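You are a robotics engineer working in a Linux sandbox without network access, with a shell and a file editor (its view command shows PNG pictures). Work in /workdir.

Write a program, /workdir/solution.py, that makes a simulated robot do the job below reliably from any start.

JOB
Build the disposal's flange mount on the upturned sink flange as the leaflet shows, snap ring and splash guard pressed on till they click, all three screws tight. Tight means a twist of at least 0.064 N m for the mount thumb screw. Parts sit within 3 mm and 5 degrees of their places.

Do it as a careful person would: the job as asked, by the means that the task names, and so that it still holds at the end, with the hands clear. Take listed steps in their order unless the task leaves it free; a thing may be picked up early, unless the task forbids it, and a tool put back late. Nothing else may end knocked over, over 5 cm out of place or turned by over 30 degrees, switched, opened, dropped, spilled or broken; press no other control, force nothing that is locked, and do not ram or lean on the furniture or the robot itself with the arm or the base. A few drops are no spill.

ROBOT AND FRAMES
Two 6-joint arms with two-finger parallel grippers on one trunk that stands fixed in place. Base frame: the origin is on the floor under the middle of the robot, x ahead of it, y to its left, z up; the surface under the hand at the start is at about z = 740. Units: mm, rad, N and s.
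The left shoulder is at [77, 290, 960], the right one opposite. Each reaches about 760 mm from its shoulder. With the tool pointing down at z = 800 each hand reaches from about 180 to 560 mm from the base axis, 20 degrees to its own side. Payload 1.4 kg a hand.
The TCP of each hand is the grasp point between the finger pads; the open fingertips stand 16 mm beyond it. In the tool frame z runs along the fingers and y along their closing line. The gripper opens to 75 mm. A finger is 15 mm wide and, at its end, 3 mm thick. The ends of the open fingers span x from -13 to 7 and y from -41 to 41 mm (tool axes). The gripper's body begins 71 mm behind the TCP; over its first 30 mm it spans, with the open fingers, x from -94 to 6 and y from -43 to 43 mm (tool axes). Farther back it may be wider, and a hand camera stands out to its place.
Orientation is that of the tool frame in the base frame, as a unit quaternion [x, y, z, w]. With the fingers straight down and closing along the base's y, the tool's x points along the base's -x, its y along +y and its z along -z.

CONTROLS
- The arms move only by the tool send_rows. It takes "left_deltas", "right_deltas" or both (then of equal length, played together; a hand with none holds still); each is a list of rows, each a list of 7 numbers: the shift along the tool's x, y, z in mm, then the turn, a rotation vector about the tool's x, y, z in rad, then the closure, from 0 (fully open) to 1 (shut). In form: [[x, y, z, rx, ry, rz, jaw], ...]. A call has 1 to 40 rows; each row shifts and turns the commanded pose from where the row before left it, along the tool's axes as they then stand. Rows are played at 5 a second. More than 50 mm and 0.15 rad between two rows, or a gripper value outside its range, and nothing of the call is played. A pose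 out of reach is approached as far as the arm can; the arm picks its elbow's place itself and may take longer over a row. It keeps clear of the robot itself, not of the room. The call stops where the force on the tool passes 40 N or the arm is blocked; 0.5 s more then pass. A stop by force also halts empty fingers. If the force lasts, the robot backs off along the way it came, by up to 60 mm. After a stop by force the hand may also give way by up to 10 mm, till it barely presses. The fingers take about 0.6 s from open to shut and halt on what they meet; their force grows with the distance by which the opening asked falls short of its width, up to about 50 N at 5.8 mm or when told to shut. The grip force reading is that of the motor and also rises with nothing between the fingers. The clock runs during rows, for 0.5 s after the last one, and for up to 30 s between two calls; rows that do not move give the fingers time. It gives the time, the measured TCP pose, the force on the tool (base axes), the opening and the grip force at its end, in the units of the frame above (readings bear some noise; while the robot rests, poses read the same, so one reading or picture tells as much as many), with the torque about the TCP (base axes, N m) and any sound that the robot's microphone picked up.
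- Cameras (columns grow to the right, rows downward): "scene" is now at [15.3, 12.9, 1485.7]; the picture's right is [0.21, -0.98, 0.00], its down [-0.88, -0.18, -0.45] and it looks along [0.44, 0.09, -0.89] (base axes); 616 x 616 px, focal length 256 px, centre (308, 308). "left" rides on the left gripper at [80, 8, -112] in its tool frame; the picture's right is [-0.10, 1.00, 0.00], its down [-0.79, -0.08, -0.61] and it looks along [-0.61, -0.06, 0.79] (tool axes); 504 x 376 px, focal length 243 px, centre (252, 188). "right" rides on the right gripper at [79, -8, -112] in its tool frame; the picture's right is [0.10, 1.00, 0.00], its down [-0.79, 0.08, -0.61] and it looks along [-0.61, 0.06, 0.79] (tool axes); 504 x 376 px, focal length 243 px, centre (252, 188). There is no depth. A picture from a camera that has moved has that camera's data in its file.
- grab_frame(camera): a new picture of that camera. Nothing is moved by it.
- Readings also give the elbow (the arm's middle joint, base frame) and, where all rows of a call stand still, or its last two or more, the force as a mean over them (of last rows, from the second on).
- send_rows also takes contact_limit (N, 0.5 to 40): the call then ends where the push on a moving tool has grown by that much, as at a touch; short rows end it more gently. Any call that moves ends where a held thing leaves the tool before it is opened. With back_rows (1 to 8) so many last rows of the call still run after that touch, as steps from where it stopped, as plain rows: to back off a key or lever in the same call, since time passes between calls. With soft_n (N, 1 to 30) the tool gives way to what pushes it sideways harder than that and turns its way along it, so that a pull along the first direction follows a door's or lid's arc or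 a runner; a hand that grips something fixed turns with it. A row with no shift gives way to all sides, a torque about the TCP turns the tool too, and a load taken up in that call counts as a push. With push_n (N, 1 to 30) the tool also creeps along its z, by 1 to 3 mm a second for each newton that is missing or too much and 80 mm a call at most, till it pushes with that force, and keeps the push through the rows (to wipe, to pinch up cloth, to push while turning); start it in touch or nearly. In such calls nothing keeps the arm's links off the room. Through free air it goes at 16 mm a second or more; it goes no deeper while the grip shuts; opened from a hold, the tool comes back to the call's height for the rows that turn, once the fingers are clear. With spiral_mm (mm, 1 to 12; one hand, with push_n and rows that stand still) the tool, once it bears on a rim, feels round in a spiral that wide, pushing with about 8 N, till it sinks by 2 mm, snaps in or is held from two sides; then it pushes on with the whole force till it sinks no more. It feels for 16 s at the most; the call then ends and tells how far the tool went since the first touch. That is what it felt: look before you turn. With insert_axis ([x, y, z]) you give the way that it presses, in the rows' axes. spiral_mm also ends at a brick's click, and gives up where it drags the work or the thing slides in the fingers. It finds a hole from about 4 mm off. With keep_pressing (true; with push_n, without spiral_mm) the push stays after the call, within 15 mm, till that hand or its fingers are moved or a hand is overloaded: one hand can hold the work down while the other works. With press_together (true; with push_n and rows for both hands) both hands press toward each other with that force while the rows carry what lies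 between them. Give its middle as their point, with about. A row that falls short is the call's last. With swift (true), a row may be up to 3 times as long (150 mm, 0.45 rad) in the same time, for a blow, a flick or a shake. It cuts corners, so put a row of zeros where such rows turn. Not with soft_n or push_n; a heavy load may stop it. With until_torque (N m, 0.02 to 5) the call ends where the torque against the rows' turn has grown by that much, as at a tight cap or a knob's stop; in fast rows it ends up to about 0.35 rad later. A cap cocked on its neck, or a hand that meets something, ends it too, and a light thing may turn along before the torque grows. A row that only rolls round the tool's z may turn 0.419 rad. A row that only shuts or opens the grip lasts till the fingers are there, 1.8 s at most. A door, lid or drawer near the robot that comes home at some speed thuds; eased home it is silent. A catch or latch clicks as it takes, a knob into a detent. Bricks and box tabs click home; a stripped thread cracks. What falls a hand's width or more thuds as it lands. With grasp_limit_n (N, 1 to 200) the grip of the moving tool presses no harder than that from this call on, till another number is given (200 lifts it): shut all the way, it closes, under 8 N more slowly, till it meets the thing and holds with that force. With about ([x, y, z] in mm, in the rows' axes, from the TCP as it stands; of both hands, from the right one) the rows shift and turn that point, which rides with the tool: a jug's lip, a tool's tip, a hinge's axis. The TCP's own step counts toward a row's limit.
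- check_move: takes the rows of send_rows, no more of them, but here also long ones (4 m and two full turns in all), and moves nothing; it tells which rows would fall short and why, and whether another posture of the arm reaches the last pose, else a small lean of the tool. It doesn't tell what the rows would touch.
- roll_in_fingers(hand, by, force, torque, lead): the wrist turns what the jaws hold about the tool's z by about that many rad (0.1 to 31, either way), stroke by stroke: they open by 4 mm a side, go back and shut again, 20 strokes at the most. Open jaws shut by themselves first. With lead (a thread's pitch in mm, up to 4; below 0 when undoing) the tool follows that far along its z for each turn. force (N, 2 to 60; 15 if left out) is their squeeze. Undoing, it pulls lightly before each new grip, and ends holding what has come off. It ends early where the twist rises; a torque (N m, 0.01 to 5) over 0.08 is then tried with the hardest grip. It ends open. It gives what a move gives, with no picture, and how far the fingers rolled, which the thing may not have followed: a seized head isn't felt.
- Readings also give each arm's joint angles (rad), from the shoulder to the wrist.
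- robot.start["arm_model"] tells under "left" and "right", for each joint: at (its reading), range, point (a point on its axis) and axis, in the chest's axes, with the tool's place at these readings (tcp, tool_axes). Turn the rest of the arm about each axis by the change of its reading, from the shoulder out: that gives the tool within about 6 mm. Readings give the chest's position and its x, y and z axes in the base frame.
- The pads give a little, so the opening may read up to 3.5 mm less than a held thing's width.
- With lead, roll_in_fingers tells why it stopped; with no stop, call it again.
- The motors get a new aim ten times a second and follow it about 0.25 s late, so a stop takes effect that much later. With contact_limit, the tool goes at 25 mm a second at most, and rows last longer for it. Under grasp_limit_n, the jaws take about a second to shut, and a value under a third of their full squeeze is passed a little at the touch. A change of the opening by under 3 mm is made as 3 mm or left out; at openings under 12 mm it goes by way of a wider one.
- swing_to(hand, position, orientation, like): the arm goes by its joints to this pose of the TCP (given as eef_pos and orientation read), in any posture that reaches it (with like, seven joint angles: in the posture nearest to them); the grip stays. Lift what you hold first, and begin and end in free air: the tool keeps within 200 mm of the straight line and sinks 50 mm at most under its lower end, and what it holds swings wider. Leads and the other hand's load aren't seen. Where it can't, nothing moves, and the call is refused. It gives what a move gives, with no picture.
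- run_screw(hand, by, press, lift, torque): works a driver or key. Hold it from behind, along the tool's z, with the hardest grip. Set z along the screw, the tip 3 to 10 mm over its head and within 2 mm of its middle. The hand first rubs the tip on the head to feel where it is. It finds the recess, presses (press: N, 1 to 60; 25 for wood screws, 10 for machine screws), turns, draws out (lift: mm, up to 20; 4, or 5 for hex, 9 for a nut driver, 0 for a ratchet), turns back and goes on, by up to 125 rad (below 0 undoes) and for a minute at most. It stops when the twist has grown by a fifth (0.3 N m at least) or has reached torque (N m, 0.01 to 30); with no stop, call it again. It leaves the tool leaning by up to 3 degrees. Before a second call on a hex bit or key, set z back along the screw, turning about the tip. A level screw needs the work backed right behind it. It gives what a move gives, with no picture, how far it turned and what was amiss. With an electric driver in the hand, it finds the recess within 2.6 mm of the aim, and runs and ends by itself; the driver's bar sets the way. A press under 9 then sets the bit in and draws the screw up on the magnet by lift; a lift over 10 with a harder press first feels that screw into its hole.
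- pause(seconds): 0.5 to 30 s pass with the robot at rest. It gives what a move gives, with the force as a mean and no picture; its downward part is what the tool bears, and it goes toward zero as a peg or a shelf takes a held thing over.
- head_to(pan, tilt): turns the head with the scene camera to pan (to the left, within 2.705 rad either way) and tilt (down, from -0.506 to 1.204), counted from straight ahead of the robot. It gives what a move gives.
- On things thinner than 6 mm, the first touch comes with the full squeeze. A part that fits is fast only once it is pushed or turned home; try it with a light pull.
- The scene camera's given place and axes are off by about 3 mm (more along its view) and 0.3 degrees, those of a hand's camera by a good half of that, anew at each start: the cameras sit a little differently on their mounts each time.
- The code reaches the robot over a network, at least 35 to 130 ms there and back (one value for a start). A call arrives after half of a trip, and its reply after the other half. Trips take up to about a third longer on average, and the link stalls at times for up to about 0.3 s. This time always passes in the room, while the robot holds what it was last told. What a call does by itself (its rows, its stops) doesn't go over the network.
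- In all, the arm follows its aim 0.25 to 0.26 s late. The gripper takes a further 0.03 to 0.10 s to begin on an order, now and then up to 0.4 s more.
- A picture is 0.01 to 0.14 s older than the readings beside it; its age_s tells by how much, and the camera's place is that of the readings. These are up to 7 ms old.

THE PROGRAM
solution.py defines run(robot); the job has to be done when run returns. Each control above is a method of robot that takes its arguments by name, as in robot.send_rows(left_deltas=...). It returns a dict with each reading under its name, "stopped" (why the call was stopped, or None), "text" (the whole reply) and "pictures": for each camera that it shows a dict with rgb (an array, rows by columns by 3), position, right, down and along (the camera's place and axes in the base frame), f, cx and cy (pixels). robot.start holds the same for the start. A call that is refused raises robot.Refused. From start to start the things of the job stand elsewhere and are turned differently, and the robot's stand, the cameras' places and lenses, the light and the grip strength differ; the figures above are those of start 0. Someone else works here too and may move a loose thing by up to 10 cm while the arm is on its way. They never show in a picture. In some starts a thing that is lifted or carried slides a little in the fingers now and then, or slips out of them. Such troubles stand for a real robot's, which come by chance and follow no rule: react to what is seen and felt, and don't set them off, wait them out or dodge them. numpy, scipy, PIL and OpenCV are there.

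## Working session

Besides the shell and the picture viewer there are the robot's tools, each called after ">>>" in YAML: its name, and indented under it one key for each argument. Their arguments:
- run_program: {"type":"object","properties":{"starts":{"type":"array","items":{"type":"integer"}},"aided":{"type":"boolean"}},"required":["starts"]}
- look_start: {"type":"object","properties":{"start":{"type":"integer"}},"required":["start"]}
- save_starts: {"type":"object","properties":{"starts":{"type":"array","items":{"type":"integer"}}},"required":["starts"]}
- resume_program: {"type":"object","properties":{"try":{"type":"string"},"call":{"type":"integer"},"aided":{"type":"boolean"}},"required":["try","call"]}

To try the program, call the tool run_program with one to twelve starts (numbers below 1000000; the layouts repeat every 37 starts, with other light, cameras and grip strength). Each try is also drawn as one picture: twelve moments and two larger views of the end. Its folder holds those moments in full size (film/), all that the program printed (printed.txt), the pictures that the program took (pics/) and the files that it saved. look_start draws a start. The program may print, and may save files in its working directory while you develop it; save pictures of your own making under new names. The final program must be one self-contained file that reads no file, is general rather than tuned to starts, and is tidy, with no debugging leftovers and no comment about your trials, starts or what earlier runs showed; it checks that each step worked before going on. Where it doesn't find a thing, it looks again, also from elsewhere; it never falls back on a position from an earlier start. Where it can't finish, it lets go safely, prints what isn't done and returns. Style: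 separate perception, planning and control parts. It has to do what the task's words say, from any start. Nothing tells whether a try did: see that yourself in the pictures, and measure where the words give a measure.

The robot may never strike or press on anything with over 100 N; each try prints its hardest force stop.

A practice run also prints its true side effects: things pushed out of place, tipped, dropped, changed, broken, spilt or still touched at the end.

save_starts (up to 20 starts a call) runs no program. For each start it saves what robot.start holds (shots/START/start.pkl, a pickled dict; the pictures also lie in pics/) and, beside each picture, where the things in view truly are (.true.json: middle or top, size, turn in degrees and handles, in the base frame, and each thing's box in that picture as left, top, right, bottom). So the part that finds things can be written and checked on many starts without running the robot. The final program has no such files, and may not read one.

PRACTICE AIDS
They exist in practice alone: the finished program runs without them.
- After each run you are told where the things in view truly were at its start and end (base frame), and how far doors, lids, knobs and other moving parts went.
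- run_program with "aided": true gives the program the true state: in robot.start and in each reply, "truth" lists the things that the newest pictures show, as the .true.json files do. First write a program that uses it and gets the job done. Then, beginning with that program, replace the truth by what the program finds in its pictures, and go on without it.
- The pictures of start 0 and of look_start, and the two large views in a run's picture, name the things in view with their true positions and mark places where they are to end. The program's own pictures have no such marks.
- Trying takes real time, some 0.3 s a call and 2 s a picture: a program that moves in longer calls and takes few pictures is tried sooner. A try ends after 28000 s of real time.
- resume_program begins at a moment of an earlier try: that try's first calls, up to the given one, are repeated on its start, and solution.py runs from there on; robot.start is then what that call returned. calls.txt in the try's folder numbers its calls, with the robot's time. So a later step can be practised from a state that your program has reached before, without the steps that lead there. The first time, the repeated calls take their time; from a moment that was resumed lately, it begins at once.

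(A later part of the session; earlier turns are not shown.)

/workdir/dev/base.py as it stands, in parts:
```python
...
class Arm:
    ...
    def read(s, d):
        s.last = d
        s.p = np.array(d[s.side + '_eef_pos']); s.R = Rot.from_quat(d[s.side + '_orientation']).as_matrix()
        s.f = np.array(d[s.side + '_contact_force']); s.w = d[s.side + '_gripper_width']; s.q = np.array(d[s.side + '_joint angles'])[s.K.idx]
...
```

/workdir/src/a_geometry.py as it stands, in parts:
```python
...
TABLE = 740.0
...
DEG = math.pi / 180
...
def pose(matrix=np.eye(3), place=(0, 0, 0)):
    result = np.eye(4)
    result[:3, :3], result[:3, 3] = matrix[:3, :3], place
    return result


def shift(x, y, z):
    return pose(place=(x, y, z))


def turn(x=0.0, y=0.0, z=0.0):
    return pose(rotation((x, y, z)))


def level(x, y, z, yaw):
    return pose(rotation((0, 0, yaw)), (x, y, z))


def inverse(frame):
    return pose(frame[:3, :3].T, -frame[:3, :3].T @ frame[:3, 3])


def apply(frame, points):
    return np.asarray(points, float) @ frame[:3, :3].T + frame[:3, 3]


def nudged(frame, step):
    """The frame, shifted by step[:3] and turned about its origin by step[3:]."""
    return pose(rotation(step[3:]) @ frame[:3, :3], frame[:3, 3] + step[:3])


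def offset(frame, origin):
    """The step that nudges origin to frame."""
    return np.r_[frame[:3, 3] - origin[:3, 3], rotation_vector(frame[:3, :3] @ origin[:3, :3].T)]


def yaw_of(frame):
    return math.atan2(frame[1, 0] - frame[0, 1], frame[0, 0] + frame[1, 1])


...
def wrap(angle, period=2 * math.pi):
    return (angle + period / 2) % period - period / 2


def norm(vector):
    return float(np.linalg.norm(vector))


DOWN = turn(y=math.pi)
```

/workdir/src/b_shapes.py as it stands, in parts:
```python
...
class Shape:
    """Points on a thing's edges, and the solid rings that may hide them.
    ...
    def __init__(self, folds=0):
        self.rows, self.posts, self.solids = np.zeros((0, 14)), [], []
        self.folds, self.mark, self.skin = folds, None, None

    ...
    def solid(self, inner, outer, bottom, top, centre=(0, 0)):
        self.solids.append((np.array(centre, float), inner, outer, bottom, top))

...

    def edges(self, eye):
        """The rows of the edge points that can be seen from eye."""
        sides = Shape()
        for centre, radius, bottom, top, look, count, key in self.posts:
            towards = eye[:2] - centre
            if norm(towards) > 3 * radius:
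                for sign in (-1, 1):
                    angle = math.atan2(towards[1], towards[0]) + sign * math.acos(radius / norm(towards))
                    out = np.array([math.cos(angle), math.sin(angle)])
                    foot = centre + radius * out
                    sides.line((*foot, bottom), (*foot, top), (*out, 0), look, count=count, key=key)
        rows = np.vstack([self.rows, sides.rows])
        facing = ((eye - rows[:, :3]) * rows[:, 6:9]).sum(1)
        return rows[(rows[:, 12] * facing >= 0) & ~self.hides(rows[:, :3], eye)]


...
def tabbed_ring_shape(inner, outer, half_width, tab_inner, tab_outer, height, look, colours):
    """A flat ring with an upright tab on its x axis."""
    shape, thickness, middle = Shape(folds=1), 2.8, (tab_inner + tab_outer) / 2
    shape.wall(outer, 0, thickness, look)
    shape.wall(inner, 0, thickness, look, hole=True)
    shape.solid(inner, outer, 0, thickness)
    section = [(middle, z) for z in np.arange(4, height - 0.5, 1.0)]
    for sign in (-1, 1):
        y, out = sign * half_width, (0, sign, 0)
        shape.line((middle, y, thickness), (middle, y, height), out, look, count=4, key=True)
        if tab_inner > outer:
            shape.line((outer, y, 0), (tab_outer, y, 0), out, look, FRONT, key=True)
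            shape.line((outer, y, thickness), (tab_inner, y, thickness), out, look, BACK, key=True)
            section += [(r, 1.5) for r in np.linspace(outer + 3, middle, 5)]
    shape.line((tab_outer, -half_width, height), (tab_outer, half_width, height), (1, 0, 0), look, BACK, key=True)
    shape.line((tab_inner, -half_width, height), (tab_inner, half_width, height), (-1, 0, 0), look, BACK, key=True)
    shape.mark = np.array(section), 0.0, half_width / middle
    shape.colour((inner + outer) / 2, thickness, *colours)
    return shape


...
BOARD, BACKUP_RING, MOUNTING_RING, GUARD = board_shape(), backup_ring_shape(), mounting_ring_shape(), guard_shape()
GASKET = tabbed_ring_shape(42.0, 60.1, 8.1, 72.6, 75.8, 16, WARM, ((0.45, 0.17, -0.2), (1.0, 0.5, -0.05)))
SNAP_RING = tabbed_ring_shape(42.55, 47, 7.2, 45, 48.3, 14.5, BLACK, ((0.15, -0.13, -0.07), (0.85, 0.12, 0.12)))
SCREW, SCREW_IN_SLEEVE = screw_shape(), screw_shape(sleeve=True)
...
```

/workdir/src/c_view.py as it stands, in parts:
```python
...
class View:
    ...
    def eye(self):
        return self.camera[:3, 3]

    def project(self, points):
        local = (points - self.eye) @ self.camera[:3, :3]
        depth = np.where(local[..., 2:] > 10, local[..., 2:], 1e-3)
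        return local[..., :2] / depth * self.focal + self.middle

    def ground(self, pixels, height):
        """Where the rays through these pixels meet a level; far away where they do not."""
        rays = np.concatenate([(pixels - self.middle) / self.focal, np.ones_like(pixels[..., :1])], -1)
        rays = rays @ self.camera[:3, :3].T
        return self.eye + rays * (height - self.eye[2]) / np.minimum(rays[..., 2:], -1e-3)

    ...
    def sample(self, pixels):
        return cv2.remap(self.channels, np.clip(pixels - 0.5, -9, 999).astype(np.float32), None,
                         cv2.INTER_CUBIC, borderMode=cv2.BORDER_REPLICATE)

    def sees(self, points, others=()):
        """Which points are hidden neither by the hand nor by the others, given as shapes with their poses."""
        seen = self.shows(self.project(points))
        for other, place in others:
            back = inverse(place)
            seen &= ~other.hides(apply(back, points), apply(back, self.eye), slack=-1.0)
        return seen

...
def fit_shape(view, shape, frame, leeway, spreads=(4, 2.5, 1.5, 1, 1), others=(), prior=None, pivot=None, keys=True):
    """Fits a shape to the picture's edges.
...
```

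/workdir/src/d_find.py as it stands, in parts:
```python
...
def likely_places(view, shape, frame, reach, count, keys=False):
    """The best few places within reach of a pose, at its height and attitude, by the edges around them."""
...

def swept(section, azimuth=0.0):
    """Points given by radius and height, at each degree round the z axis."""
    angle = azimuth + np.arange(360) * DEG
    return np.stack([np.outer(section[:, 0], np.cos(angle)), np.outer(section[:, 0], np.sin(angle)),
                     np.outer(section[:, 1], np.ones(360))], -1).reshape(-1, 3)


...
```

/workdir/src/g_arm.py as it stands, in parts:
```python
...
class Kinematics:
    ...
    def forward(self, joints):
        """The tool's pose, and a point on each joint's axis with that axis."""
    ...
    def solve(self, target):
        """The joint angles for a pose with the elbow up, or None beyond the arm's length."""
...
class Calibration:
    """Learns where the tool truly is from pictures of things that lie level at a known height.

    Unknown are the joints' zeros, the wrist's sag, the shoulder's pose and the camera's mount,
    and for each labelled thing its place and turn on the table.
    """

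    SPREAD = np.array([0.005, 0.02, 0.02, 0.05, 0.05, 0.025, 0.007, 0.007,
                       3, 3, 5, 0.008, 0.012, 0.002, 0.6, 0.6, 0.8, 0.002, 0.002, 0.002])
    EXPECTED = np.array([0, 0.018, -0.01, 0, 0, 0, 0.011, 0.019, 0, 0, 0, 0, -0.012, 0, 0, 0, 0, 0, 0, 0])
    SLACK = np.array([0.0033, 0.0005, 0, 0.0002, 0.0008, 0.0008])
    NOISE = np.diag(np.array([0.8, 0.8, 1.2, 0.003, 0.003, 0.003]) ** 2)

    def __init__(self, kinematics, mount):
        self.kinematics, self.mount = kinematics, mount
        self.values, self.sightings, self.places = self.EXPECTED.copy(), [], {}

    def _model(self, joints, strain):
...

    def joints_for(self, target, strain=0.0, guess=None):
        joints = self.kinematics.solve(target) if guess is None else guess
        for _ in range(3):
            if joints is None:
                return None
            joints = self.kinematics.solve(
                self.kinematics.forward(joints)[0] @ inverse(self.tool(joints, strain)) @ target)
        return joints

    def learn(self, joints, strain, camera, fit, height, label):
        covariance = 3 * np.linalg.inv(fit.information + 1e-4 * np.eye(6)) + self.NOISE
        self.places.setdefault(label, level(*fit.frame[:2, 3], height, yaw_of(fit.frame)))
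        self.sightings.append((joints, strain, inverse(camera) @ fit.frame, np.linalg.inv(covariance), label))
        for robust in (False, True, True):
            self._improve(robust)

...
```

```bash
cd /workdir; grep -l "heard" runs/*/out.txt; for r in $(grep -l "heard" runs/*/out.txt); do echo == $r; grep -B3 -A5 "heard" $r | cut -c1-170; done; grep "^[0-9]" runs/023_start7/out.txt | cut -c1-100 | awk 'NR%3==1'; cat runs/019_start7/solution.py | tail -22; python3 - <<'E'
from PIL import Image
im=Image.open('/workdir/start0/pics/000_scene.png'); print(im.size)
E
ls pics
```

```text
runs/022_start7/out.txt
runs/023_start7/out.txt
runs/026_start7/out.txt
== runs/022_start7/out.txt
     truth backup ring [368.0, 29.0, 783.0] -126.0 0 [777.0, 790.0]
     truth mounting ring [374.0, 30.0, 788.0] -79.0 0 [780.0, 796.0]
     truth snap ring [368.0, 28.0, 805.0] -86.0 2 [796.0, 814.0]
   [314 t=423 send_rows {'push_n': 30}] None ['heard: snap']
push 30 [-0.7 -0.5 27.9] ['left_mean force: [0.76, -0.41, 24.17]', 'right_mean force: [0.3, -0.07, 0.01]']
board 0.84 0.80 [371.7 28.1 734.8 | yaw -77.0 tilt -0.1,0.1] tip [21.41 -0.25 58.82] f [-0.7 -0.5 27.9]
     truth backup ring [368.0, 28.0, 783.0] -126.0 0 [777.0, 790.0]
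     truth mounting ring [374.0, 30.0, 788.0] -79.0 0 [780.0, 796.0]
     truth snap ring [368.0, 28.0, 804.0] -86.0 1 [796.0, 812.0]
== runs/023_start7/out.txt
52 [-0.73  0.09 18.98] dq [ 14.06 -85.47 -48.61 126.77   9.68  -4.17] tau [  189.05 -7730.24 -3777.22   763.17   264.78    45.41] K [ 13444.82  90442.54  77706.31   6020.
56 [-0.41 -0.45 20.21] dq [ 14.07 -96.   -45.57 130.28  10.16  -4.1 ] tau [  263.17 -8329.96 -4240.66   636.86   263.97    35.25] K [18705.9  86774.61 93051.01  4888.31 2
60 [-1.65  0.54 20.56] dq [  13.91 -102.97  -48.58  140.26   10.16   -4.25] tau [  321.87 -8245.25 -3816.92  1028.37   237.3     79.86] K [ 23131.8   80076.83  78575.71  
   [329 t=440 send_rows {}] None ['heard: snap']
64 [-0.52  1.42 22.26] dq [  13.53 -109.85  -50.83  151.12    7.96   -1.83] tau [ -289.79 -8958.19 -4208.48  1056.11   495.17    26.87] K [-21425.4   81547.76  82795.36  
68 [-0.73  0.99 23.6 ] dq [  13.53 -117.42  -52.71  160.57    7.96   -1.83] tau [  -92.63 -9533.29 -4538.17  1060.29   443.53    40.93] K [ -6848.6   81186.95  86090.45  
72 [-0.65  1.29 25.18] dq [  13.53 -125.14  -54.32  169.89    7.96   -1.83] tau [  -210.38 -10159.82  -4816.03   1150.11    515.92     35.97] K [-15554.21  81186.37  8866
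76 [-1.48  1.37 26.15] dq [  13.52 -131.86  -56.1   178.39    7.96   -1.84] tau [    11.63 -10467.98  -4814.44   1335.12    443.05     71.68] K [   860.3   79387.9   8582
80 [-1.91  1.69 28.02] dq [  13.67 -139.55  -57.71  187.7     7.96   -1.69] tau [    39.58 -11161.12  -5035.98   1523.67    461.65     88.74] K [  2895.34  79976.94  8725
== runs/026_start7/out.txt
9 open 29.8 0.0 err [  5.65   1.58 -11.62] f [-1.3  1.7  0.1] tq [0.01, 0.0, 0.02] dq [ 17.28 -16.14  -7.37  28.87  -4.78  -7.17]
9 open 29.8 0.0 err [  2.53   2.75 -18.09] f [ 1.  -0.7 -1.1] tq [0.02, 0.03, 0.01] dq [  9.45 -51.03   3.19  23.9    5.37  -9.36]
     [([367.0, 28.0, 777.0], -78.0, 0), ([374.0, 27.0, 788.0], -112.0, 0), ([323.0, -6.0, 810.0], -169.0, 0)] err [ 17.09  14.78 -17.35]
   [468 t=741 send_rows {}] None ['heard: pop']
10 open 33.5 9.4 err [  4.94  14.28 -13.86] f [-0.3  1.1  1.3] tq [0.02, -0.01, 0.27] dq [ 30.12 -26.9   -5.54  -9.01 -27.9  -35.25]
   [469 t=744 send_rows {}] stopped in row 8 (left hand): the held thing left the tool; the commanded pose is now the measured one ['stopped in row 8 (left hand): the hel
10 open 33.5 0.0 err [  5.71  15.56 -11.24] f [ 0.2  0.1 -0.9] tq [0.03, 0.0, 0.01] dq [0. 0. 0. 0. 0. 0.]
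     [([367.0, 28.0, 777.0], -78.0, 0), ([373.0, 27.0, 788.0], -113.0, 0), ([321.0, -5.0, 810.0], -171.0, 0)] err [ 0.68 -0.13 -4.2 ]
11 open 0.0 0.0 err [ 0.67 -2.89  0.76] f [1.  1.  0.6] tq [-0.04, 0.02, 0.0] dq [ 2.24  8.43 -1.46  8.66  9.11 -7.17]
4 [ 0.94 -1.87  3.43] dq [ 13.19   1.81 -22.81  29.87   9.77  -6.85] tau [  306.9  -1695.02 -1323.44
16 [ 0.7  -1.7   7.65] dq [ 13.58 -16.04 -36.6   59.52  10.01  -6.43] tau [  324.69 -3391.11 -2107.9
28 [ 0.7  -1.87 12.48] dq [ 13.86 -38.59 -40.55  79.81   8.74  -6.04] tau [  377.4  -5400.44 -3158.5
40 [-0.72 -0.72 15.01] dq [ 13.76 -65.79 -37.74  96.22   9.68  -4.47] tau [  439.75 -6179.65 -3136.4
52 [-0.73  0.09 18.98] dq [ 14.06 -85.47 -48.61 126.77   9.68  -4.17] tau [  189.05 -7730.24 -3777.2
64 [-0.52  1.42 22.26] dq [  13.53 -109.85  -50.83  151.12    7.96   -1.83] tau [ -289.79 -8958.19 -
76 [-1.48  1.37 26.15] dq [  13.52 -131.86  -56.1   178.39    7.96   -1.84] tau [    11.63 -10467.98
88 [-2.4   2.07 30.78] dq [  13.81 -151.07  -63.82  209.28    7.48   -1.61] tau [    66.9  -12198.33
100 [-3.58  3.26 33.67] dq [  13.97 -169.31  -64.28  235.93    6.52   -1.58] tau [    46.58 -13080.5
def push(robot, h, T, n, rows=15):
    h.send([], rows, push_n=n); t = h.reply['text']; LOG('push', n, h.force, [l for l in t.split('\n') if 'mean' in l]); return t
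def run(robot):
    robot = Spy(robot); L, R, m = restore(robot, '/workdir/runs/017_start7/five.pkl'); board = m['board']
    h = L; h.grip(0)
    S = lambda az, z: board @ turn(z=az * DEG) @ shift(44.5 + 6.6, 0, z + 16) @ DOWN
    h.travel(S(-88, 85), 850); h.settle(S(-88, 80), .7); h.move(S(-88, 65), 4); look_board(robot, h, board, 'snap ring')
    h.follow([h.joints_for(S(a, 65)) for a in np.arange(-85, -11, 3.)]); look_board(robot, h, board, 'snap ring')
    h.move(S(-16, 66)); h.move(S(-16, 100)); look_board(robot, h, board, 'snap ring')
    h.grip(75); az = 0
    P = lambda az, z: board @ turn(z=az * DEG) @ shift(20.0 + 6.6, 0, z + 16) @ DOWN
    T = lambda z: P(az, z)
    h.travel(T(95), 850); board = look_board(robot, h, board)
    h.settle(T(78), .7); board = look_board(robot, h, board)
    h.move(T(58), 3, rest=2); look_board(robot, h, board, 'snap ring')
    checkpoint(robot, L, R, 'touch', board=board)
    for n in (15, 22, 30):
        t = push(robot, h, T, n); look_board(robot, h, board, 'snap ring')
        if 'click' in t: break
    resync(h); look_board(robot, h, board, 'snap ring')
    h.move(T(100)); look_board(robot, h, board, 'snap ring')
    checkpoint(robot, L, R, 'five', board=board)
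(616, 616)
```

```bash
cd /workdir; tail -14 runs/022_start7/solution.py; cut -c1-150 runs/019_start7/out.txt | grep -v settle | tail -22 | head -16;  cut -c1-150 runs/022_start7/out.txt | grep -v "settle\|backup\|mounting" | head -14; for r in 015 016 017; do echo == $r; grep -v settle runs/${r}_start7/out.txt | cut -c1-150 | tail -6; done
```

```text
    h._read(h.robot.swing_to(hand=h.side, position=[float(x) for x in p], orientation=[float(x) for x in q])); h.aim = pose(Rotation.from_quat(q).as_matrix(), p)
    LOG('resync', offset(h.reading, h.aim), h.force)
def push(robot, h, T, n, rows=15):
    h.send([], rows, push_n=n); t = h.reply['text']; LOG('push', n, h.force, [l for l in t.split('\n') if 'mean' in l]); return t
def run(robot):
    robot = Spy(robot); L, R, m = restore(robot, '/workdir/runs/019_start7/touch.pkl'); board = m['board']
    def shot(n):
        look_board(robot, L, board, 'snap ring', 'mounting ring', 'backup ring'); cv2.imwrite(n + '.png', robot.pic['rgb'][::-1, ::-1, ::-1])
    shot('a')
    for n in (15, 30):
        t = push(robot, L, None, n); shot('p%d' % n)
    for k in range(12):
        d = robot.send_rows(left_deltas=[[0, 0, 2, 0, 0, 0, 0]] * 2 + [[0] * 7] * 3); L._read(d); LOG(d['left_contact_force'], d['stopped']); shot('z')
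        if d['stopped'] or L.force[2] > 37: break
board 0.90 0.94 [371.1 27.5 738.7 | yaw -76.9 tilt -0.2,0.7] tip [ 43.71 -12.65  97.33] f [ 0.   0.  -0.7]
     truth snap ring [367.0, 28.0, 805.0] -86.0 0 [798.0, 813.0]
board 0.91 0.90 [371.7 27.2 738.6 | yaw -77.1 tilt -0.2,0.2] tip [19.64 -2.81 91.95] f [ 1.1 -2.   1. ]
board 0.89 0.91 [371.6 28.0 738.0 | yaw -76.9 tilt -0.2,0.2] tip [20.68 -0.68 78.61] f [-0.3  1.   0.4]
board 0.85 0.82 [371.8 28.4 738.4 | yaw -77.0 tilt -0.3,0.1] tip [21.08 -0.35 60.24] f [ 1.  -0.9  4.1]
     truth snap ring [367.0, 28.0, 805.0] -86.0 0 [797.0, 813.0]
CHECKPOINT touch call 310
push 15 [ 0.9 -0.4 13.7] ['left_mean force: [1.29, -1.65, 12.21]', 'right_mean force: [0.31, -0.06, 0.11]']
board 0.85 0.82 [371.8 28.0 736.9 | yaw -77.0 tilt -0.2,0.1] tip [21.07 -0.3  59.3 ] f [ 0.9 -0.4 13.7]
     truth snap ring [368.0, 28.0, 805.0] -86.0 2 [796.0, 814.0]
push 22 [-0.4 -1.  22. ] ['left_mean force: [0.04, -1.07, 19.6]', 'right_mean force: [0.25, 0.08, -0.09]']
board 0.85 0.82 [371.5 28.1 735.7 | yaw -77.0 tilt 0.0,0.1] tip [21.08 -0.13 59.07] f [-0.4 -1.  22. ]
     truth snap ring [368.0, 28.0, 805.0] -86.0 1 [795.0, 814.0]
push 30 [-0.9 -0.9 29.7] ['left_mean force: [-0.95, 0.23, 26.84]', 'right_mean force: [0.46, -0.01, 0.02]']
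board 0.84 0.80 [371.2 27.9 734.6 | yaw -76.9 tilt 0.0,0.1] tip [21.19  0.01 58.99] f [-0.9 -0.9 29.7]
     truth snap ring [368.0, 28.0, 804.0] -86.0 1 [795.0, 814.0]
board 0.85 0.82 [371.8 28.4 738.4 | yaw -77.0 tilt -0.3,0.1] tip [21.08 -0.36 60.24] f [ 1.  -0.9  4.1]
     truth snap ring [367.0, 28.0, 805.0] -86.0 0 [797.0, 813.0]
push 15 [ 0.7 -1.  14.5] ['left_mean force: [1.07, -1.67, 11.76]', 'right_mean force: [0.25, 0.07, -0.01]']
board 0.85 0.82 [371.9 28.5 737.0 | yaw -77.0 tilt -0.2,0.1] tip [21.09 -0.29 59.29] f [ 0.7 -1.  14.5]
     truth snap ring [368.0, 28.0, 805.0] -86.0 2 [796.0, 814.0]
   [314 t=423 send_rows {'push_n': 30}] None ['heard: snap']
push 30 [-0.7 -0.5 27.9] ['left_mean force: [0.76, -0.41, 24.17]', 'right_mean force: [0.3, -0.07, 0.01]']
board 0.84 0.80 [371.7 28.1 734.8 | yaw -77.0 tilt -0.1,0.1] tip [21.41 -0.25 58.82] f [-0.7 -0.5 27.9]
     truth snap ring [368.0, 28.0, 804.0] -86.0 1 [796.0, 812.0]
[1.2, 1.2, 29.4] None
board 0.84 0.79 [371.3 28.2 734.6 | yaw -77.0 tilt 0.0,0.0] tip [21.41 -0.26 58.8 ] f [ 1.2  1.2 29.4]
     truth snap ring [368.0, 28.0, 804.0] -86.0 1 [796.0, 812.0]
[-0.1, 0.8, 30.4] None
board 0.84 0.80 [371.4 28.3 733.9 | yaw -76.9 tilt 0.0,-0.0] tip [21.43 -0.25 58.78] f [-0.1  0.8 30.4]
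== 015
board 0.78 0.99 [360.2 27.1 735.9 | yaw -77.7 tilt -1.1,1.1] tip [35.28 24.28 60.52] f [ 0.2 -1.4 12.7]
     truth snap ring [368.0, 28.0, 809.0] -141.0 7 [795.0, 823.0]
board 0.79 0.99 [361.2 26.8 737.7 | yaw -77.8 tilt -1.1,1.1] tip [37.38 19.17 88.76] f [-0.3 -0.5 -0.3]
     truth snap ring [367.0, 28.0, 805.0] -142.0 0 [798.0, 813.0]
margin -0.5382980332233687 -0.5403645518988678
CHECKPOINT five call 265
== 016
75.0
margin 0.26288124340535624 -1.0
== 017
     truth snap ring [368.0, 28.0, 805.0] -143.0 2 [796.0, 814.0]
board 0.79 0.73 [370.9 26.9 737.1 | yaw -77.2 tilt 0.1,0.2] tip [ 10.36 -16.9   59.02] f [-4.4 -0.4 19.4]
     truth snap ring [368.0, 28.0, 805.0] -143.0 2 [796.0, 814.0]
board 0.84 0.80 [371.5 27.2 739.7 | yaw -77.1 tilt -0.2,0.0] tip [ 11.35 -17.04  98.41] f [0.2 1.  0. ]
     truth snap ring [367.0, 28.0, 805.0] -143.0 0 [798.0, 813.0]
CHECKPOINT five call 282
```

```bash
cd /workdir; cut -c1-220 runs/033_start7/out.txt | head -34 | sed 's/  */ /g'; sed -n 1,12p runs/026_start7/out.txt | cut -c1-150 | head -3
```

```text
([343.0, -22.0, 807.0], -85.0, -34.0)
resync [-0.1 -0.4 0. -0. 0. -0. ] [ 0.1 -0.6 -1.1]
([343.0, -22.0, 807.0], -85.0, -34.0)
force 6
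 0 miss [-2.96 -0.11 -0.84] yaw 1.0 fix [1.48 0.06 0. ] tq 0.08 dq6 -15.9 f [ 0.87 -1.81 1.03] open 19.0 grip 9.9 ([343.0, -22.0, 807.0], -86.0, -35.0)
 1 miss [-3.08 -0.39 -0.91] yaw 1.3 fix [3.02 0.25 0. ] tq 0.13 dq6 -21.7 f [-0.25 -1.08 0.48] open 19.0 grip 9.6 
 2 miss [-2.6 0.04 -0.97] yaw 1.7 fix [4.32 0.23 0. ] tq 0.11 dq6 -28.1 f [-2.43 0.92 -0.16] open 19.1 grip 10.4 ([343.0, -22.0, 807.0], -87.0, -34.0)
 3 miss [-2.12 0.06 -1.14] yaw 1.4 fix [5.38 0.2 0. ] tq 0.05 dq6 -24.5 f [-1.32 -0.55 -0.24] open 19.3 grip 7.3 
 4 miss [-1.95 -0.44 -1.19] yaw 1.4 fix [6.36 0.42 0. ] tq 0.09 dq6 -26.3 f [-2.2 0.49 0.23] open 19.3 grip 7.1 ([343.0, -21.0, 807.0], -87.0, -34.0)
 5 miss [-2.08 -0.82 -1.14] yaw 0.9 fix [7.4 0.83 0. ] tq 0.03 dq6 -20.8 f [-1.8 -0.37 0.72] open 19.1 grip 5.6 
 6 miss [-1.99 -1.31 -1.12] yaw 0.8 fix [8.39 1.49 0. ] tq 0.07 dq6 -20.8 f [-2.89 0.44 0.29] open 19.0 grip 5.6 ([343.0, -21.0, 807.0], -87.0, -34.0)
force 15
 0 miss [-1.7 -1.78 -1. ] yaw 1.2 fix [9.25 2.38 0. ] tq 0.12 dq6 -29.2 f [-3.3 -0.51 -0.21] open 18.5 grip 15.3 ([343.0, -21.0, 807.0], -87.0, -34.0)
 1 miss [-1.82 -2.26 -1.15] yaw 1.2 fix [10.16 3.51 0. ] tq 0.09 dq6 -30.9 f [-1.17 -4.02 1.64] open 18.6 grip 15.1 
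 2 miss [-2.03 -2.65 -1.11] yaw 1.1 fix [11.17 4.83 0. ] tq 0.12 dq6 -32.3 f [-1.06 -3.67 1.28] open 18.7 grip 15.7 ([343.0, -21.0, 807.0], -87.0, -34.0)
 3 miss [-1.84 -3.03 -1.18] yaw 1.4 fix [12.09 6.34 0. ] tq 0.17 dq6 -40.1 f [-1.59 -3.64 1.69] open 18.7 grip 15.0 
 4 miss [-2.25 -2.58 -1.2 ] yaw 0.9 fix [13.22 7.63 0. ] tq 0.05 dq6 -32.6 f [-2.85 -3.14 1.64] open 18.5 grip 15.2 ([343.0, -22.0, 807.0], -87.0, -34.0)
 5 miss [-1.95 -3.44 -1.17] yaw 0.6 fix [14.2 9.35 0. ] tq 0.07 dq6 -30.8 f [-2.91 -3.06 1.28] open 18.0 grip 11.6 
 6 miss [-1.76 -3.99 -1.13] yaw 0.8 fix [15.07 11.34 0. ] tq 0.07 dq6 -36.4 f [-2.38 -4.91 2.1 ] open 17.9 grip 11.7 ([343.0, -22.0, 807.0], -86.0, -35.0)
force 25
 0 miss [-1.95 -4.12 -0.97] yaw 0.6 fix [16.05 13.4 0. ] tq 0.12 dq6 -33.3 f [-3.35 -5.19 1.65] open 17.2 grip 23.6 ([344.0, -22.0, 807.0], -86.0, -34.0)
 1 miss [-2.15 -4.39 -0.82] yaw 1.1 fix [17.13 15.6 0. ] tq 0.12 dq6 -45.6 f [-2.91 -6.06 2.16] open 16.9 grip 22.6 
 [498 t=724 send_rows {'grasp_limit_n': 25}] stopped in row 4 (left hand): the held thing left the tool; the commanded pose is now the measured one ['stopped in row 4 (left hand): the held thing left the tool; the comm
 2 miss [ -0.21 -14.87 -1.64] yaw -0.7 fix [17.23 23.03 0. ] tq 0.0 dq6 0.0 f [-2.33 -5.99 1.02] open 0.0 grip 46.0 ([348.0, -24.0, 807.0], -82.0, -34.0)
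 3 miss [ 3.2 -10.19 -1.66] yaw -0.8 fix [15.63 28.12 0. ] tq 0.07 dq6 -24.7 f [-2.41 -8.18 1.52] open 0.0 grip 45.9 
 4 miss [ 2.85 -10.07 -1.22] yaw -1.0 fix [14.2 33.16 0. ] tq 0.06 dq6 -25.8 f [-2.48 -9.51 1.23] open 0.0 grip 46.1 ([348.0, -24.0, 807.0], -81.0, -35.0)
 5 miss [ 2.63 -9.8 -1.13] yaw -1.3 fix [12.89 38.06 0. ] tq 0.06 dq6 -25.6 f [-2.69 -9.79 2.04] open 0.0 grip 45.7 
 6 miss [ 2.39 -9.78 -0.81] yaw -1.8 fix [11.69 42.95 0. ] tq 0.05 dq6 -22.5 f [ -2.62 -10.62 1.13] open 0.0 grip 46.0 ([348.0, -24.0, 807.0], -81.0, -35.0)
force 40
 0 miss [ 2.07 -9.4 -0.62] yaw -2.0 fix [10.66 47.65 0. ] tq 0.1 dq6 -23.5 f [ -2.37 -10.96 0.76] open 0.0 grip 46.4 ([348.0, -24.0, 807.0], -81.0, -35.0)
 1 miss [ 1.85 -8.69 -0.52] yaw -2.9 fix [ 9.74 52. 0. ] tq 0.06 dq6 -12.5 f [ -3.2 -11.75 0.97] open 0.0 grip 46.1 
 2 miss [ 1.62 -8.26 -0.23] yaw -3.3 fix [ 8.93 56.13 0. ] tq 0.04 dq6 -8.4 f [ -2.85 -12.49 0.2 ] open 0.0 grip 46.2 ([348.0, -24.0, 807.0], -81.0, -35.0)
 3 miss [ 1.31 -7.98 -0.07] yaw -3.7 fix [ 8.27 60.12 0. ] tq 0.05 dq6 -6.9 f [ -3.63 -12.23 -0.06] open 0.0 grip 46.0 
 4 miss [ 1.21 -7.4 0.59] yaw -4.3 fix [ 7.66 63.82 0. ] tq 0.05 dq6 0.7 f [ -3.33 -13.7 -0.52] open 0.0 grip 46.0 ([348.0, -24.0, 807.0], -81.0, -35.0)
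[  64.22   56.22   48.22   40.22   32.22   24.22   16.22    8.22    0.22   -7.78  -15.78  -23.78  -31.78  -39.78  -47.78  -55.78  -63.78  -71.78  -79.
 -127.78 -135.78 -143.78 -151.78 -159.78]
board 0.87 0.71 [372.1 28.1 739.6 | yaw -77.0 tilt -0.0,-0.2] tip [ 54.44 -30.37 115.6 ] f [-0.1 -0.8 -0.3]
```

```bash
cd /workdir; python3 - <<'E'
p='src/b_shapes.py'; s=open(p).read()
s=s.replace("self.rows, self.posts, self.solids = np.zeros((0, 14)), [], []","self.rows, self.posts, self.solids, self.tabs = np.zeros((0, 14)), [], [], []")
s=s.replace('''    def edges(self, eye):''','''    def gap(self, points):
        """The least distance of these points from the thing."""
        least = math.inf
        for centre, inner, outer, bottom, top in self.solids + self.tabs:
            radius, z = np.hypot(*(points[:, :2] - centre).T), points[:, 2]
            least = min(least, np.hypot(radius - radius.clip(inner, outer), z - z.clip(bottom, top)).min())
        return least

    def edges(self, eye):''')
s=s.replace("    shape.mark = np.array(section), 0.0,","    shape.tabs.append((np.array([middle, 0]), -1, half_width, 0, height))\n    shape.mark = np.array(section), 0.0,")
open(p,'w').write(s)

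p='src/d_find.py'; s=open(p).read()
s=s.replace('''def swept(''','''def find_board(view, near, others=()):
    """The board's fit, turned as nearly like the given pose as its square allows, or None."""
    def fit_from(frame):
        return fit_shape(view, BOARD, frame, [30, 30, 15, 0.06, 0.06, 0.15], (8, 6, 4, 3, 2, 1.5, 1, 1), others)

    best = fit_shape(view, BOARD, near, [6, 6, 4, 0.02, 0.02, 0.03], others=others)
    if best.merit < 0.65:
        best = max(best, fit_from(near), key=lambda fit: fit.merit)
    if best.merit < 0.58:
        places = [place for yaw in np.arange(-40, 50, 10) * DEG
                  for place in likely_places(view, BOARD, level(*near[:2, 3], TABLE, yaw_of(near) + yaw), 280, 2, True)]
        places = sorted(places, key=lambda place: -place[0])[:4]
        best = max([best] + [fit_from(frame) for _, frame in places], key=lambda fit: fit.merit)
    return best if best.merit > 0.5 and best.support > 0.58 else None


def label_signs(fit):
    """For each side of the board, from -y round to -x, how much it looks like the labelled one; 0 if unseen."""
    signs, along = np.zeros(4), np.r_[np.arange(-60, 60, 2), np.arange(-96, -87), np.arange(88, 97)]
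    face = np.array([(x, -100, z) for x in along for z in range(10, 22, 2)], float)
    for side in range(4):
        frame = fit.frame @ turn(z=side * math.pi / 2)
        towards, points = apply(inverse(frame), fit.view.eye) - (0, -100, 15), apply(frame, face)
        warmth, seen = fit.view.sample(fit.view.project(points)[None])[0, :, 1], fit.view.sees(points)
        middle, ends = warmth[seen & (np.abs(face[:, 0]) < 70)], warmth[seen & (np.abs(face[:, 0]) > 70)]
        if -towards[1] > 0.2 * norm(towards) and len(middle) > 100 and len(ends) > 30:
            signs[side] = np.median(ends) - np.median(middle) - 0.045
    return signs


def tray_points(view):
    """Places on the table that the green trays cover."""
    green = cv2.erode((view.channels[..., 2] > 0.07).astype(np.uint8), np.ones((5, 5))) > 0
    rows, columns = np.nonzero((green & ~view.blocked)[::3, ::3])
    points = view.ground(3.0 * np.c_[columns, rows], TABLE + 4)
    return points[np.linalg.norm(points - view.eye, axis=1) < 600, :2]


def fit_held(view, shape, tool, held, others=()):
    """Fits a thing that may have slid or swivelled between the fingertips since it was last seen."""
    pivot, leeway = tool @ shift(2, 0, 11), [4, 2, 4, 0.06, 0.1, 0.03]
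    fits = [fit_shape(view, shape, tool @ held, leeway, others=others, pivot=pivot)]
    if fits[0].support < 0.7:
        for slide, *angles in itertools.product((0, -5, 5), (0, -0.08, 0.08), (0, -0.12, 0.12), (0,)):
            frame = pivot @ shift(slide, 0, 0) @ turn(*angles) @ inverse(pivot) @ tool @ held
            fits.append(fit_shape(view, shape, frame, leeway, (4, 2.5, 1.5, 1), others, pivot=pivot))
    best = max(fits, key=lambda fit: fit.merit)
    return fit_shape(view, shape, best.frame, leeway, (1.5, 1, 1), others, pivot=pivot)


def swept(''')
open(p,'w').write(s)
E
cat > src/h_plan.py <<'E'


# ======================================================================
# Planning: grasps, viewpoints and paths
# ======================================================================

TIP = np.array([4.6, 0, 16.0])
PASSING = 900.0


class Part:
    """A loose part: how it lies, how it is pinched, and how it goes on. Heights are those of its underside."""

    def __init__(self, name, shape, lying, sway, radius, azimuths, tips, opening, width, lowest, seat, yaws):
        self.name, self.shape, self.lying, self.sway = name, shape, lying, sway
        self.radius, self.azimuths, self.tips = radius, np.array(azimuths) * DEG, tips
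        self.opening, self.width = opening, width
        self.lowest, self.seat, self.yaws = lowest, seat, np.array(yaws) * DEG

    def grasps(self, lean):
        return [pinch(self.radius, azimuth, self.tips, flip, lean) for azimuth in self.azimuths for flip in (-1, 1)]

    def leeway(self, spread, yaw=0.001):
        return [spread, spread, 6, self.sway, self.sway, yaw]


ROUND = range(0, 360, 15)
BETWEEN_LUGS = [lug + gap for lug in (90, 210, 330) for gap in (30, 45, 60, 75, 90)]
FIBER_GASKET = Part("fiber gasket", GASKET, 11, 0.08, 74.3, [0], 5, 22, (0.7, 6), 35, 34, ROUND)
BACKUP = Part("backup ring", BACKUP_RING, 4, 0.03, 66.6, ROUND, 4.5, 22, (0.7, 6), 38, 37, ROUND)
MOUNTING = Part("mounting ring", MOUNTING_RING, 4, 0.03, 46.6, BETWEEN_LUGS, 7, 26, (4, 11), 69, 40, ROUND)
SNAP = Part("snap ring", SNAP_RING, 10, 0.12, 46.6, [0], 7, 22, (0.7, 6), 69, 58, ROUND)
THUMB_SCREW = Part("thumb screw", SCREW_IN_SLEEVE, 7, 0.02, 0, range(0, 180, 15), 39.5, 34, (15, 23), 47, 41.5, ROUND)
SPLASH_GUARD = Part("splash guard", GUARD, 4, 0.03, 35.6, ROUND, 13.5, 22, (1.5, 8), 68, 66, range(0, 360, 45))
PARTS = FIBER_GASKET, BACKUP, MOUNTING, SNAP, THUMB_SCREW, SPLASH_GUARD


def attitude(yaw, lean):
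    """The tool pointing down, its camera side turned by yaw from the robot and its wrist leaning to that side."""
    return turn(z=yaw) @ DOWN @ turn(y=-lean)


def tips_at(point, yaw, lean, x=TIP[0]):
    return shift(*point) @ attitude(yaw, lean) @ shift(-x, 0, -TIP[2])


def pinch(radius, azimuth, tips, flip, lean):
    """The tool's pose that pinches a ring's wall, or at radius 0 a screw's head, with the fingertips at a height."""
    return turn(z=azimuth) @ tips_at((radius, 0, tips), flip * math.pi / 2, lean, 1 + 8 * max(0.0, lean))


def viewpoint(point, yaw, lean, distance):
    """A tool pose from which the hand's camera sees a point just short of the fingertips."""
    facing = attitude(yaw, lean)
    place = point - apply(facing, [80 - distance * math.sin(20 * DEG), 0, distance * math.cos(20 * DEG) - 112])
    return pose(facing, (*place[:2], max(place[2], TABLE + 135)))


def hand_points(opening):
    """Points on the outline of the fingers, the gripper's body and the camera, in the tool frame."""
    points = [(104, y, -108) for y in (-15, 15)]
    points += [(x, y, -71) for x in (7, -27, -60, -94) for y in (-67, -33, 0, 33, 67)]
    for z, thickness in ((16, 2), (12, 2.5), (8, 3.2), (0, 4.7), (-10, 6.6), (-20, 10), (-32, 15), (-45, 20)):
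        back = min(2.6, 0.95 * z - 14)
        points += [(x, sign * (opening / 2 + y), z) for sign in (-1, 1)
                   for x, y in ((6.6, 0), (6.6, thickness), (back / 2 + 3.3, thickness / 2), (back, 1))]
    return np.array(points, float)


class Arm:
    """Tells how well one arm can take a pose."""

    def __init__(self, kinematics, calibration):
        self.kinematics, self.calibration, self.body = kinematics, calibration, Shape()
        self.body.solid(-1, 9000, 0, 878, (158 - 9000, 0))
        self.body.solid(-1, 60, 0, 1010, kinematics.base[:2])

    def heading(self, point):
        return math.atan2(*(point[:2] - self.kinematics.base[:2])[::-1])

    def distance(self, point):
        return norm(point[:2] - self.kinematics.base[:2])

    def strain(self, tool, opening=0.0, obstacles=(), room=3.0):
        """0 for an easy pose, up to about 2 near the arm's limits, and infinite for one that it cannot take."""
        joints = self.calibration.joints_for(tool, passes=1)
        margin, points = self.kinematics.margin(joints), hand_points(opening)
        if margin < 0.06:
            return math.inf
        body = self.body.gap(apply(self.kinematics.forward(joints)[0], points))
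        gap = min((shape.gap(apply(inverse(frame) @ tool, points)) for shape, frame in obstacles), default=99)
        if body < 2 or gap < room:
            return math.inf
        return max(0.0, 1.2 - 3 * margin) + max(0.0, 1 - body / 25) + max(0.0, 0.6 - 0.1 * (gap - room))

    def within_reach(self, tool):
        """The pose, or else the nearest one toward the middle of the arm's range; None if there is none."""
        heading = self.heading(tool[:3, 3])
        easy = self.kinematics.base[:2] + 330 * np.array([math.cos(heading), math.sin(heading)])
        way = np.array([max(easy[0], 350), easy[1]]) - tool[:2, 3]
        poses = (shift(*share * way, 0) @ tool for share in np.linspace(0, 1, 2 + int(norm(way) / 15)))
        return next((frame for frame in poses if self.strain(frame, 30) < 1.2), None)


def plan_transfer(arm, part, start, goals, around_start, around_goal):
    """The easiest grasp and goal for taking a part from its start to one of the goals, given with their costs."""
    known = {}

    def strain(tool, lift, opening, obstacles):
        key = (lift, *np.round(tool[:3].ravel() * 100).astype(int))
        if key not in known:
            known[key] = arm.strain(tool, opening, obstacles)
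            if known[key] < math.inf:
                known[key] += arm.strain(shift(0, 0, lift) @ tool, opening)
        return known[key]

    best = math.inf, None, None
    for lean, lean_cost in ((0, 0), (10, 0.1), (20, 0.5), (-10, 0.8), (27, 1.2), (35, 2.5)):
        for grasp in part.grasps(lean * DEG) if lean_cost < best[0] else ():
            taking = lean_cost + strain(start @ grasp, 60, part.opening, around_start)
            for goal, goal_cost in goals:
                if taking + goal_cost < best[0]:
                    cost = taking + goal_cost + strain(goal @ grasp, 40, 14 + part.width[1], around_goal)
                    best = min(best, (cost, grasp, goal), key=lambda option: option[0])
    return best


def plan_sweep(arm, centre, radius, half_width, top, first, last, obstacles):
    """Tool poses by which the shut fingertips push a mark round a frame's z axis, from one azimuth to another."""
    way, heading, best = np.sign(last - first), arm.heading(centre[:3, 3]), (math.inf, None)
    for lean, yaw in itertools.product((21 * DEG, 10 * DEG, 0), (heading, 0, heading - 0.6, heading + 0.6)):
        touching = apply(tips_at((0, 0, 0), yaw, lean), hand_points(0))
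        touching, path = touching[touching[:, 2] < 9.5], []
        for angle in np.r_[first - way * 7 / radius, np.linspace(first, last, 2 + int(abs(last - first) * radius / 5))]:
            mark = centre @ turn(z=angle) @ shift(radius, 0, top - 8)
            behind = (half_width + (touching @ mark[:3, 1] * way).max()) / radius
            path.append(tips_at(apply(centre @ turn(z=angle - way * behind), (radius, 0, top - 8)), yaw, lean))
        checked = path[::4] + path[-1:] + [shift(0, 0, 40) @ path[0], shift(0, 0, 40) @ path[-1]]
        cost = max(arm.strain(tool, 0, obstacles, 1.0) for tool in checked) + 21 * DEG - lean
        best = min(best, (cost, path), key=lambda option: option[0])
        if cost < 0.3:
            break
    return best[1]


def plan_drag(arms, board, trays):
    """How far to pull the board toward the robot, so that both arms work well on it and it stays off the trays."""
    corners = apply(board, [(x, y, 0) for x in (-108, 108) for y in (-108, 108)])
    room = min(110, board[0, 3] - 380, corners[:, 0].min() - np.percentile(trays[:, 0], 1) + 35 if len(trays) else 0)

    def covered(pull):
        local = apply(inverse(shift(-pull, 0, 0) @ board), np.c_[trays, np.full(len(trays), TABLE)])
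        return (np.abs(local[:, :2]).max(1) < 108).sum()

    pull = 0.0
    while pull + 5 <= room and covered(pull + 5) <= covered(0) + 3:
        near, far = sorted(arm.distance(board[:3, 3] - (pull, 0, 0)) for arm in arms)
        if near <= 440 and far <= 510:
            break
        pull += 5
    return pull


def plan_presses(arm, board, ear):
    """Poses, the best first, in which the open fingertips straddle the neck as near its middle as they can."""
    def straddle(azimuth, distance, z):
        return board @ turn(z=azimuth) @ tips_at((distance, 0, z), 0, 0, 6.6)

    def cost(azimuth):
        tool = straddle(azimuth, 19, 59)
        if min(abs(wrap(azimuth + side * 61 * DEG - ear)) for side in (-1, 1)) < 24 * DEG:
            return math.inf
        return arm.strain(tool, 75) + arm.strain(shift(0, 0, 50) @ tool, 75) + arm.distance(tool[:3, 3]) / 100

    options, chosen = sorted((cost(azimuth), azimuth) for azimuth in np.array(ROUND) * DEG), []
    for value, azimuth in options:
        if value < math.inf and all(abs(wrap(azimuth - other)) > 40 * DEG for other in chosen):
            chosen.append(azimuth)
    return [inverse(board) @ straddle(azimuth, 19, 0) for azimuth in chosen]


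def plan_stroke(arm, head, obstacles):
    """The tool's lean, and its yaws over the longest clockwise turn that it can give a screw's head."""
    best = 0, []
    for lean in (14 * DEG,):
        run = []
        for yaw in arm.heading(head) + np.arange(104, -105, -8) * DEG:
            tool = tips_at(head, yaw, lean, 1 + 8 * lean)
            fits = arm.strain(tool, 34, obstacles) + arm.strain(shift(0, 0, 30) @ tool) < math.inf
            run = run + [yaw] if fits else []
            best = max(best, (lean, run), key=lambda option: len(option[1]))
    return best
E
python3 - <<'E'
p='/workdir/src/g_arm.py'; s=open(p).read()
s=s.replace('''    def joints_for(self, target, strain=0.0, guess=None):
        joints = self.kinematics.solve(target) if guess is None else guess
        for _ in range(3):
''','''    def joints_for(self, target, strain=0.0, passes=3):
        """The joint angles that truly bring the tool to a pose, or None."""
        joints = self.kinematics.solve(target)
        for _ in range(passes):
''')
a=s.index('        self.kinematics, self.mount = kinematics, mount')
s=s.replace('''        self.values, self.sightings, self.places = self.EXPECTED.copy(), [], {}
''','''        self.forget()

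    def forget(self):
        self.values, self.sightings, self.board, self.misfit = self.EXPECTED.copy(), [], None, 0.0
''')
a=s.index('    def learn(')
s=s[:a]+'''    def learn(self, joints, strain, fit):
        """Takes in a fit of the board, seen at these joint angles."""
        covariance = 3 * np.linalg.inv(fit.information + 1e-4 * np.eye(6)) + self.NOISE
        if self.board is None:
            self.board = level(*fit.frame[:2, 3], TABLE, yaw_of(fit.frame))
        self.sightings.append((joints, strain, inverse(fit.view.camera) @ fit.frame, np.linalg.inv(covariance)))
        for robust in (False, False, True, True):
            self._improve(robust)

    def _improve(self, robust):
        count = len(self.values)
        normal = np.diag(np.r_[1 / self.SPREAD ** 2, 1e-6, 1e-6, 1e-6])
        pull = np.r_[(self.EXPECTED - self.values) / self.SPREAD ** 2, 0, 0, 0]
        self.misfit = norm((self.EXPECTED - self.values) / self.SPREAD) ** 2
        for joints, strain, seen, weight in self.sightings:
            tool, points, axes, load = self._model(joints, strain)
            camera = self.camera(tool)
            frame = camera @ seen
            miss, place, slope = offset(frame, self.board), frame[:3, 3], np.zeros((6, count + 3))
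            slope[:, :6] = np.c_[np.cross(axes, place - points), axes].T
            slope[:, 6:8] = slope[:, 3:5] * load
            for first, basis, pivot in ((8, np.eye(3), points[0]), (14, tool[:3, :3].T, camera[:3, 3])):
                slope[:3, first:first + 3] = basis.T
                slope[:, first + 3:first + 6] = np.c_[np.cross(basis, place - pivot), basis].T
            slope[[0, 1, 5], [count, count + 1, count + 2]] = -1
            self.misfit += miss @ weight @ miss
            if robust:
                weight = weight / (1 + miss @ weight @ miss / 20)
            normal += slope.T @ weight @ slope
            pull -= slope.T @ weight @ miss
        step = np.linalg.solve(normal, pull)
        self.values = self.values + step[:count]
        self.board = nudged(self.board, np.r_[step[count:count + 2], 0, 0, 0, step[-1]])
'''
s=s.replace('''    """Learns where the tool truly is from pictures of things that lie level at a known height.

    Unknown are the joints' zeros, the wrist's sag, the shoulder's pose and the camera's mount,
    and for each labelled thing its place and turn on the table.
''','''    """Learns where the tool truly is from pictures of the board, which lies level on the table.

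    Unknown are the joints' zeros, the wrist's sag, the shoulder's pose, the camera's mount and the board's place.
''')
s=s.replace("strain","way").replace("way is the way, from -1 to 1, that each motor last pulled","way tells, from -1 to 1, in which direction each motor last pulled")
open(p,'w').write(s)
E
grep -n "way" src/g_arm.py | head -20
```

```text
87:    def _model(self, joints, way):
91:        angles = self.values[:6] - self.SLACK * way
98:    def tool(self, joints, way=0.0):
99:        """The tool's true pose; way tells, from -1 to 1, in which direction each motor last pulled."""
100:        return self._model(joints, way)[0]
105:    def joints_for(self, target, way=0.0, passes=3):
112:                self.kinematics.forward(joints)[0] @ inverse(self.tool(joints, way)) @ target)
115:    def learn(self, joints, way, fit):
120:        self.sightings.append((joints, way, inverse(fit.view.camera) @ fit.frame, np.linalg.inv(covariance)))
129:        for joints, way, seen, weight in self.sightings:
130:            tool, points, axes, load = self._model(joints, way)
```

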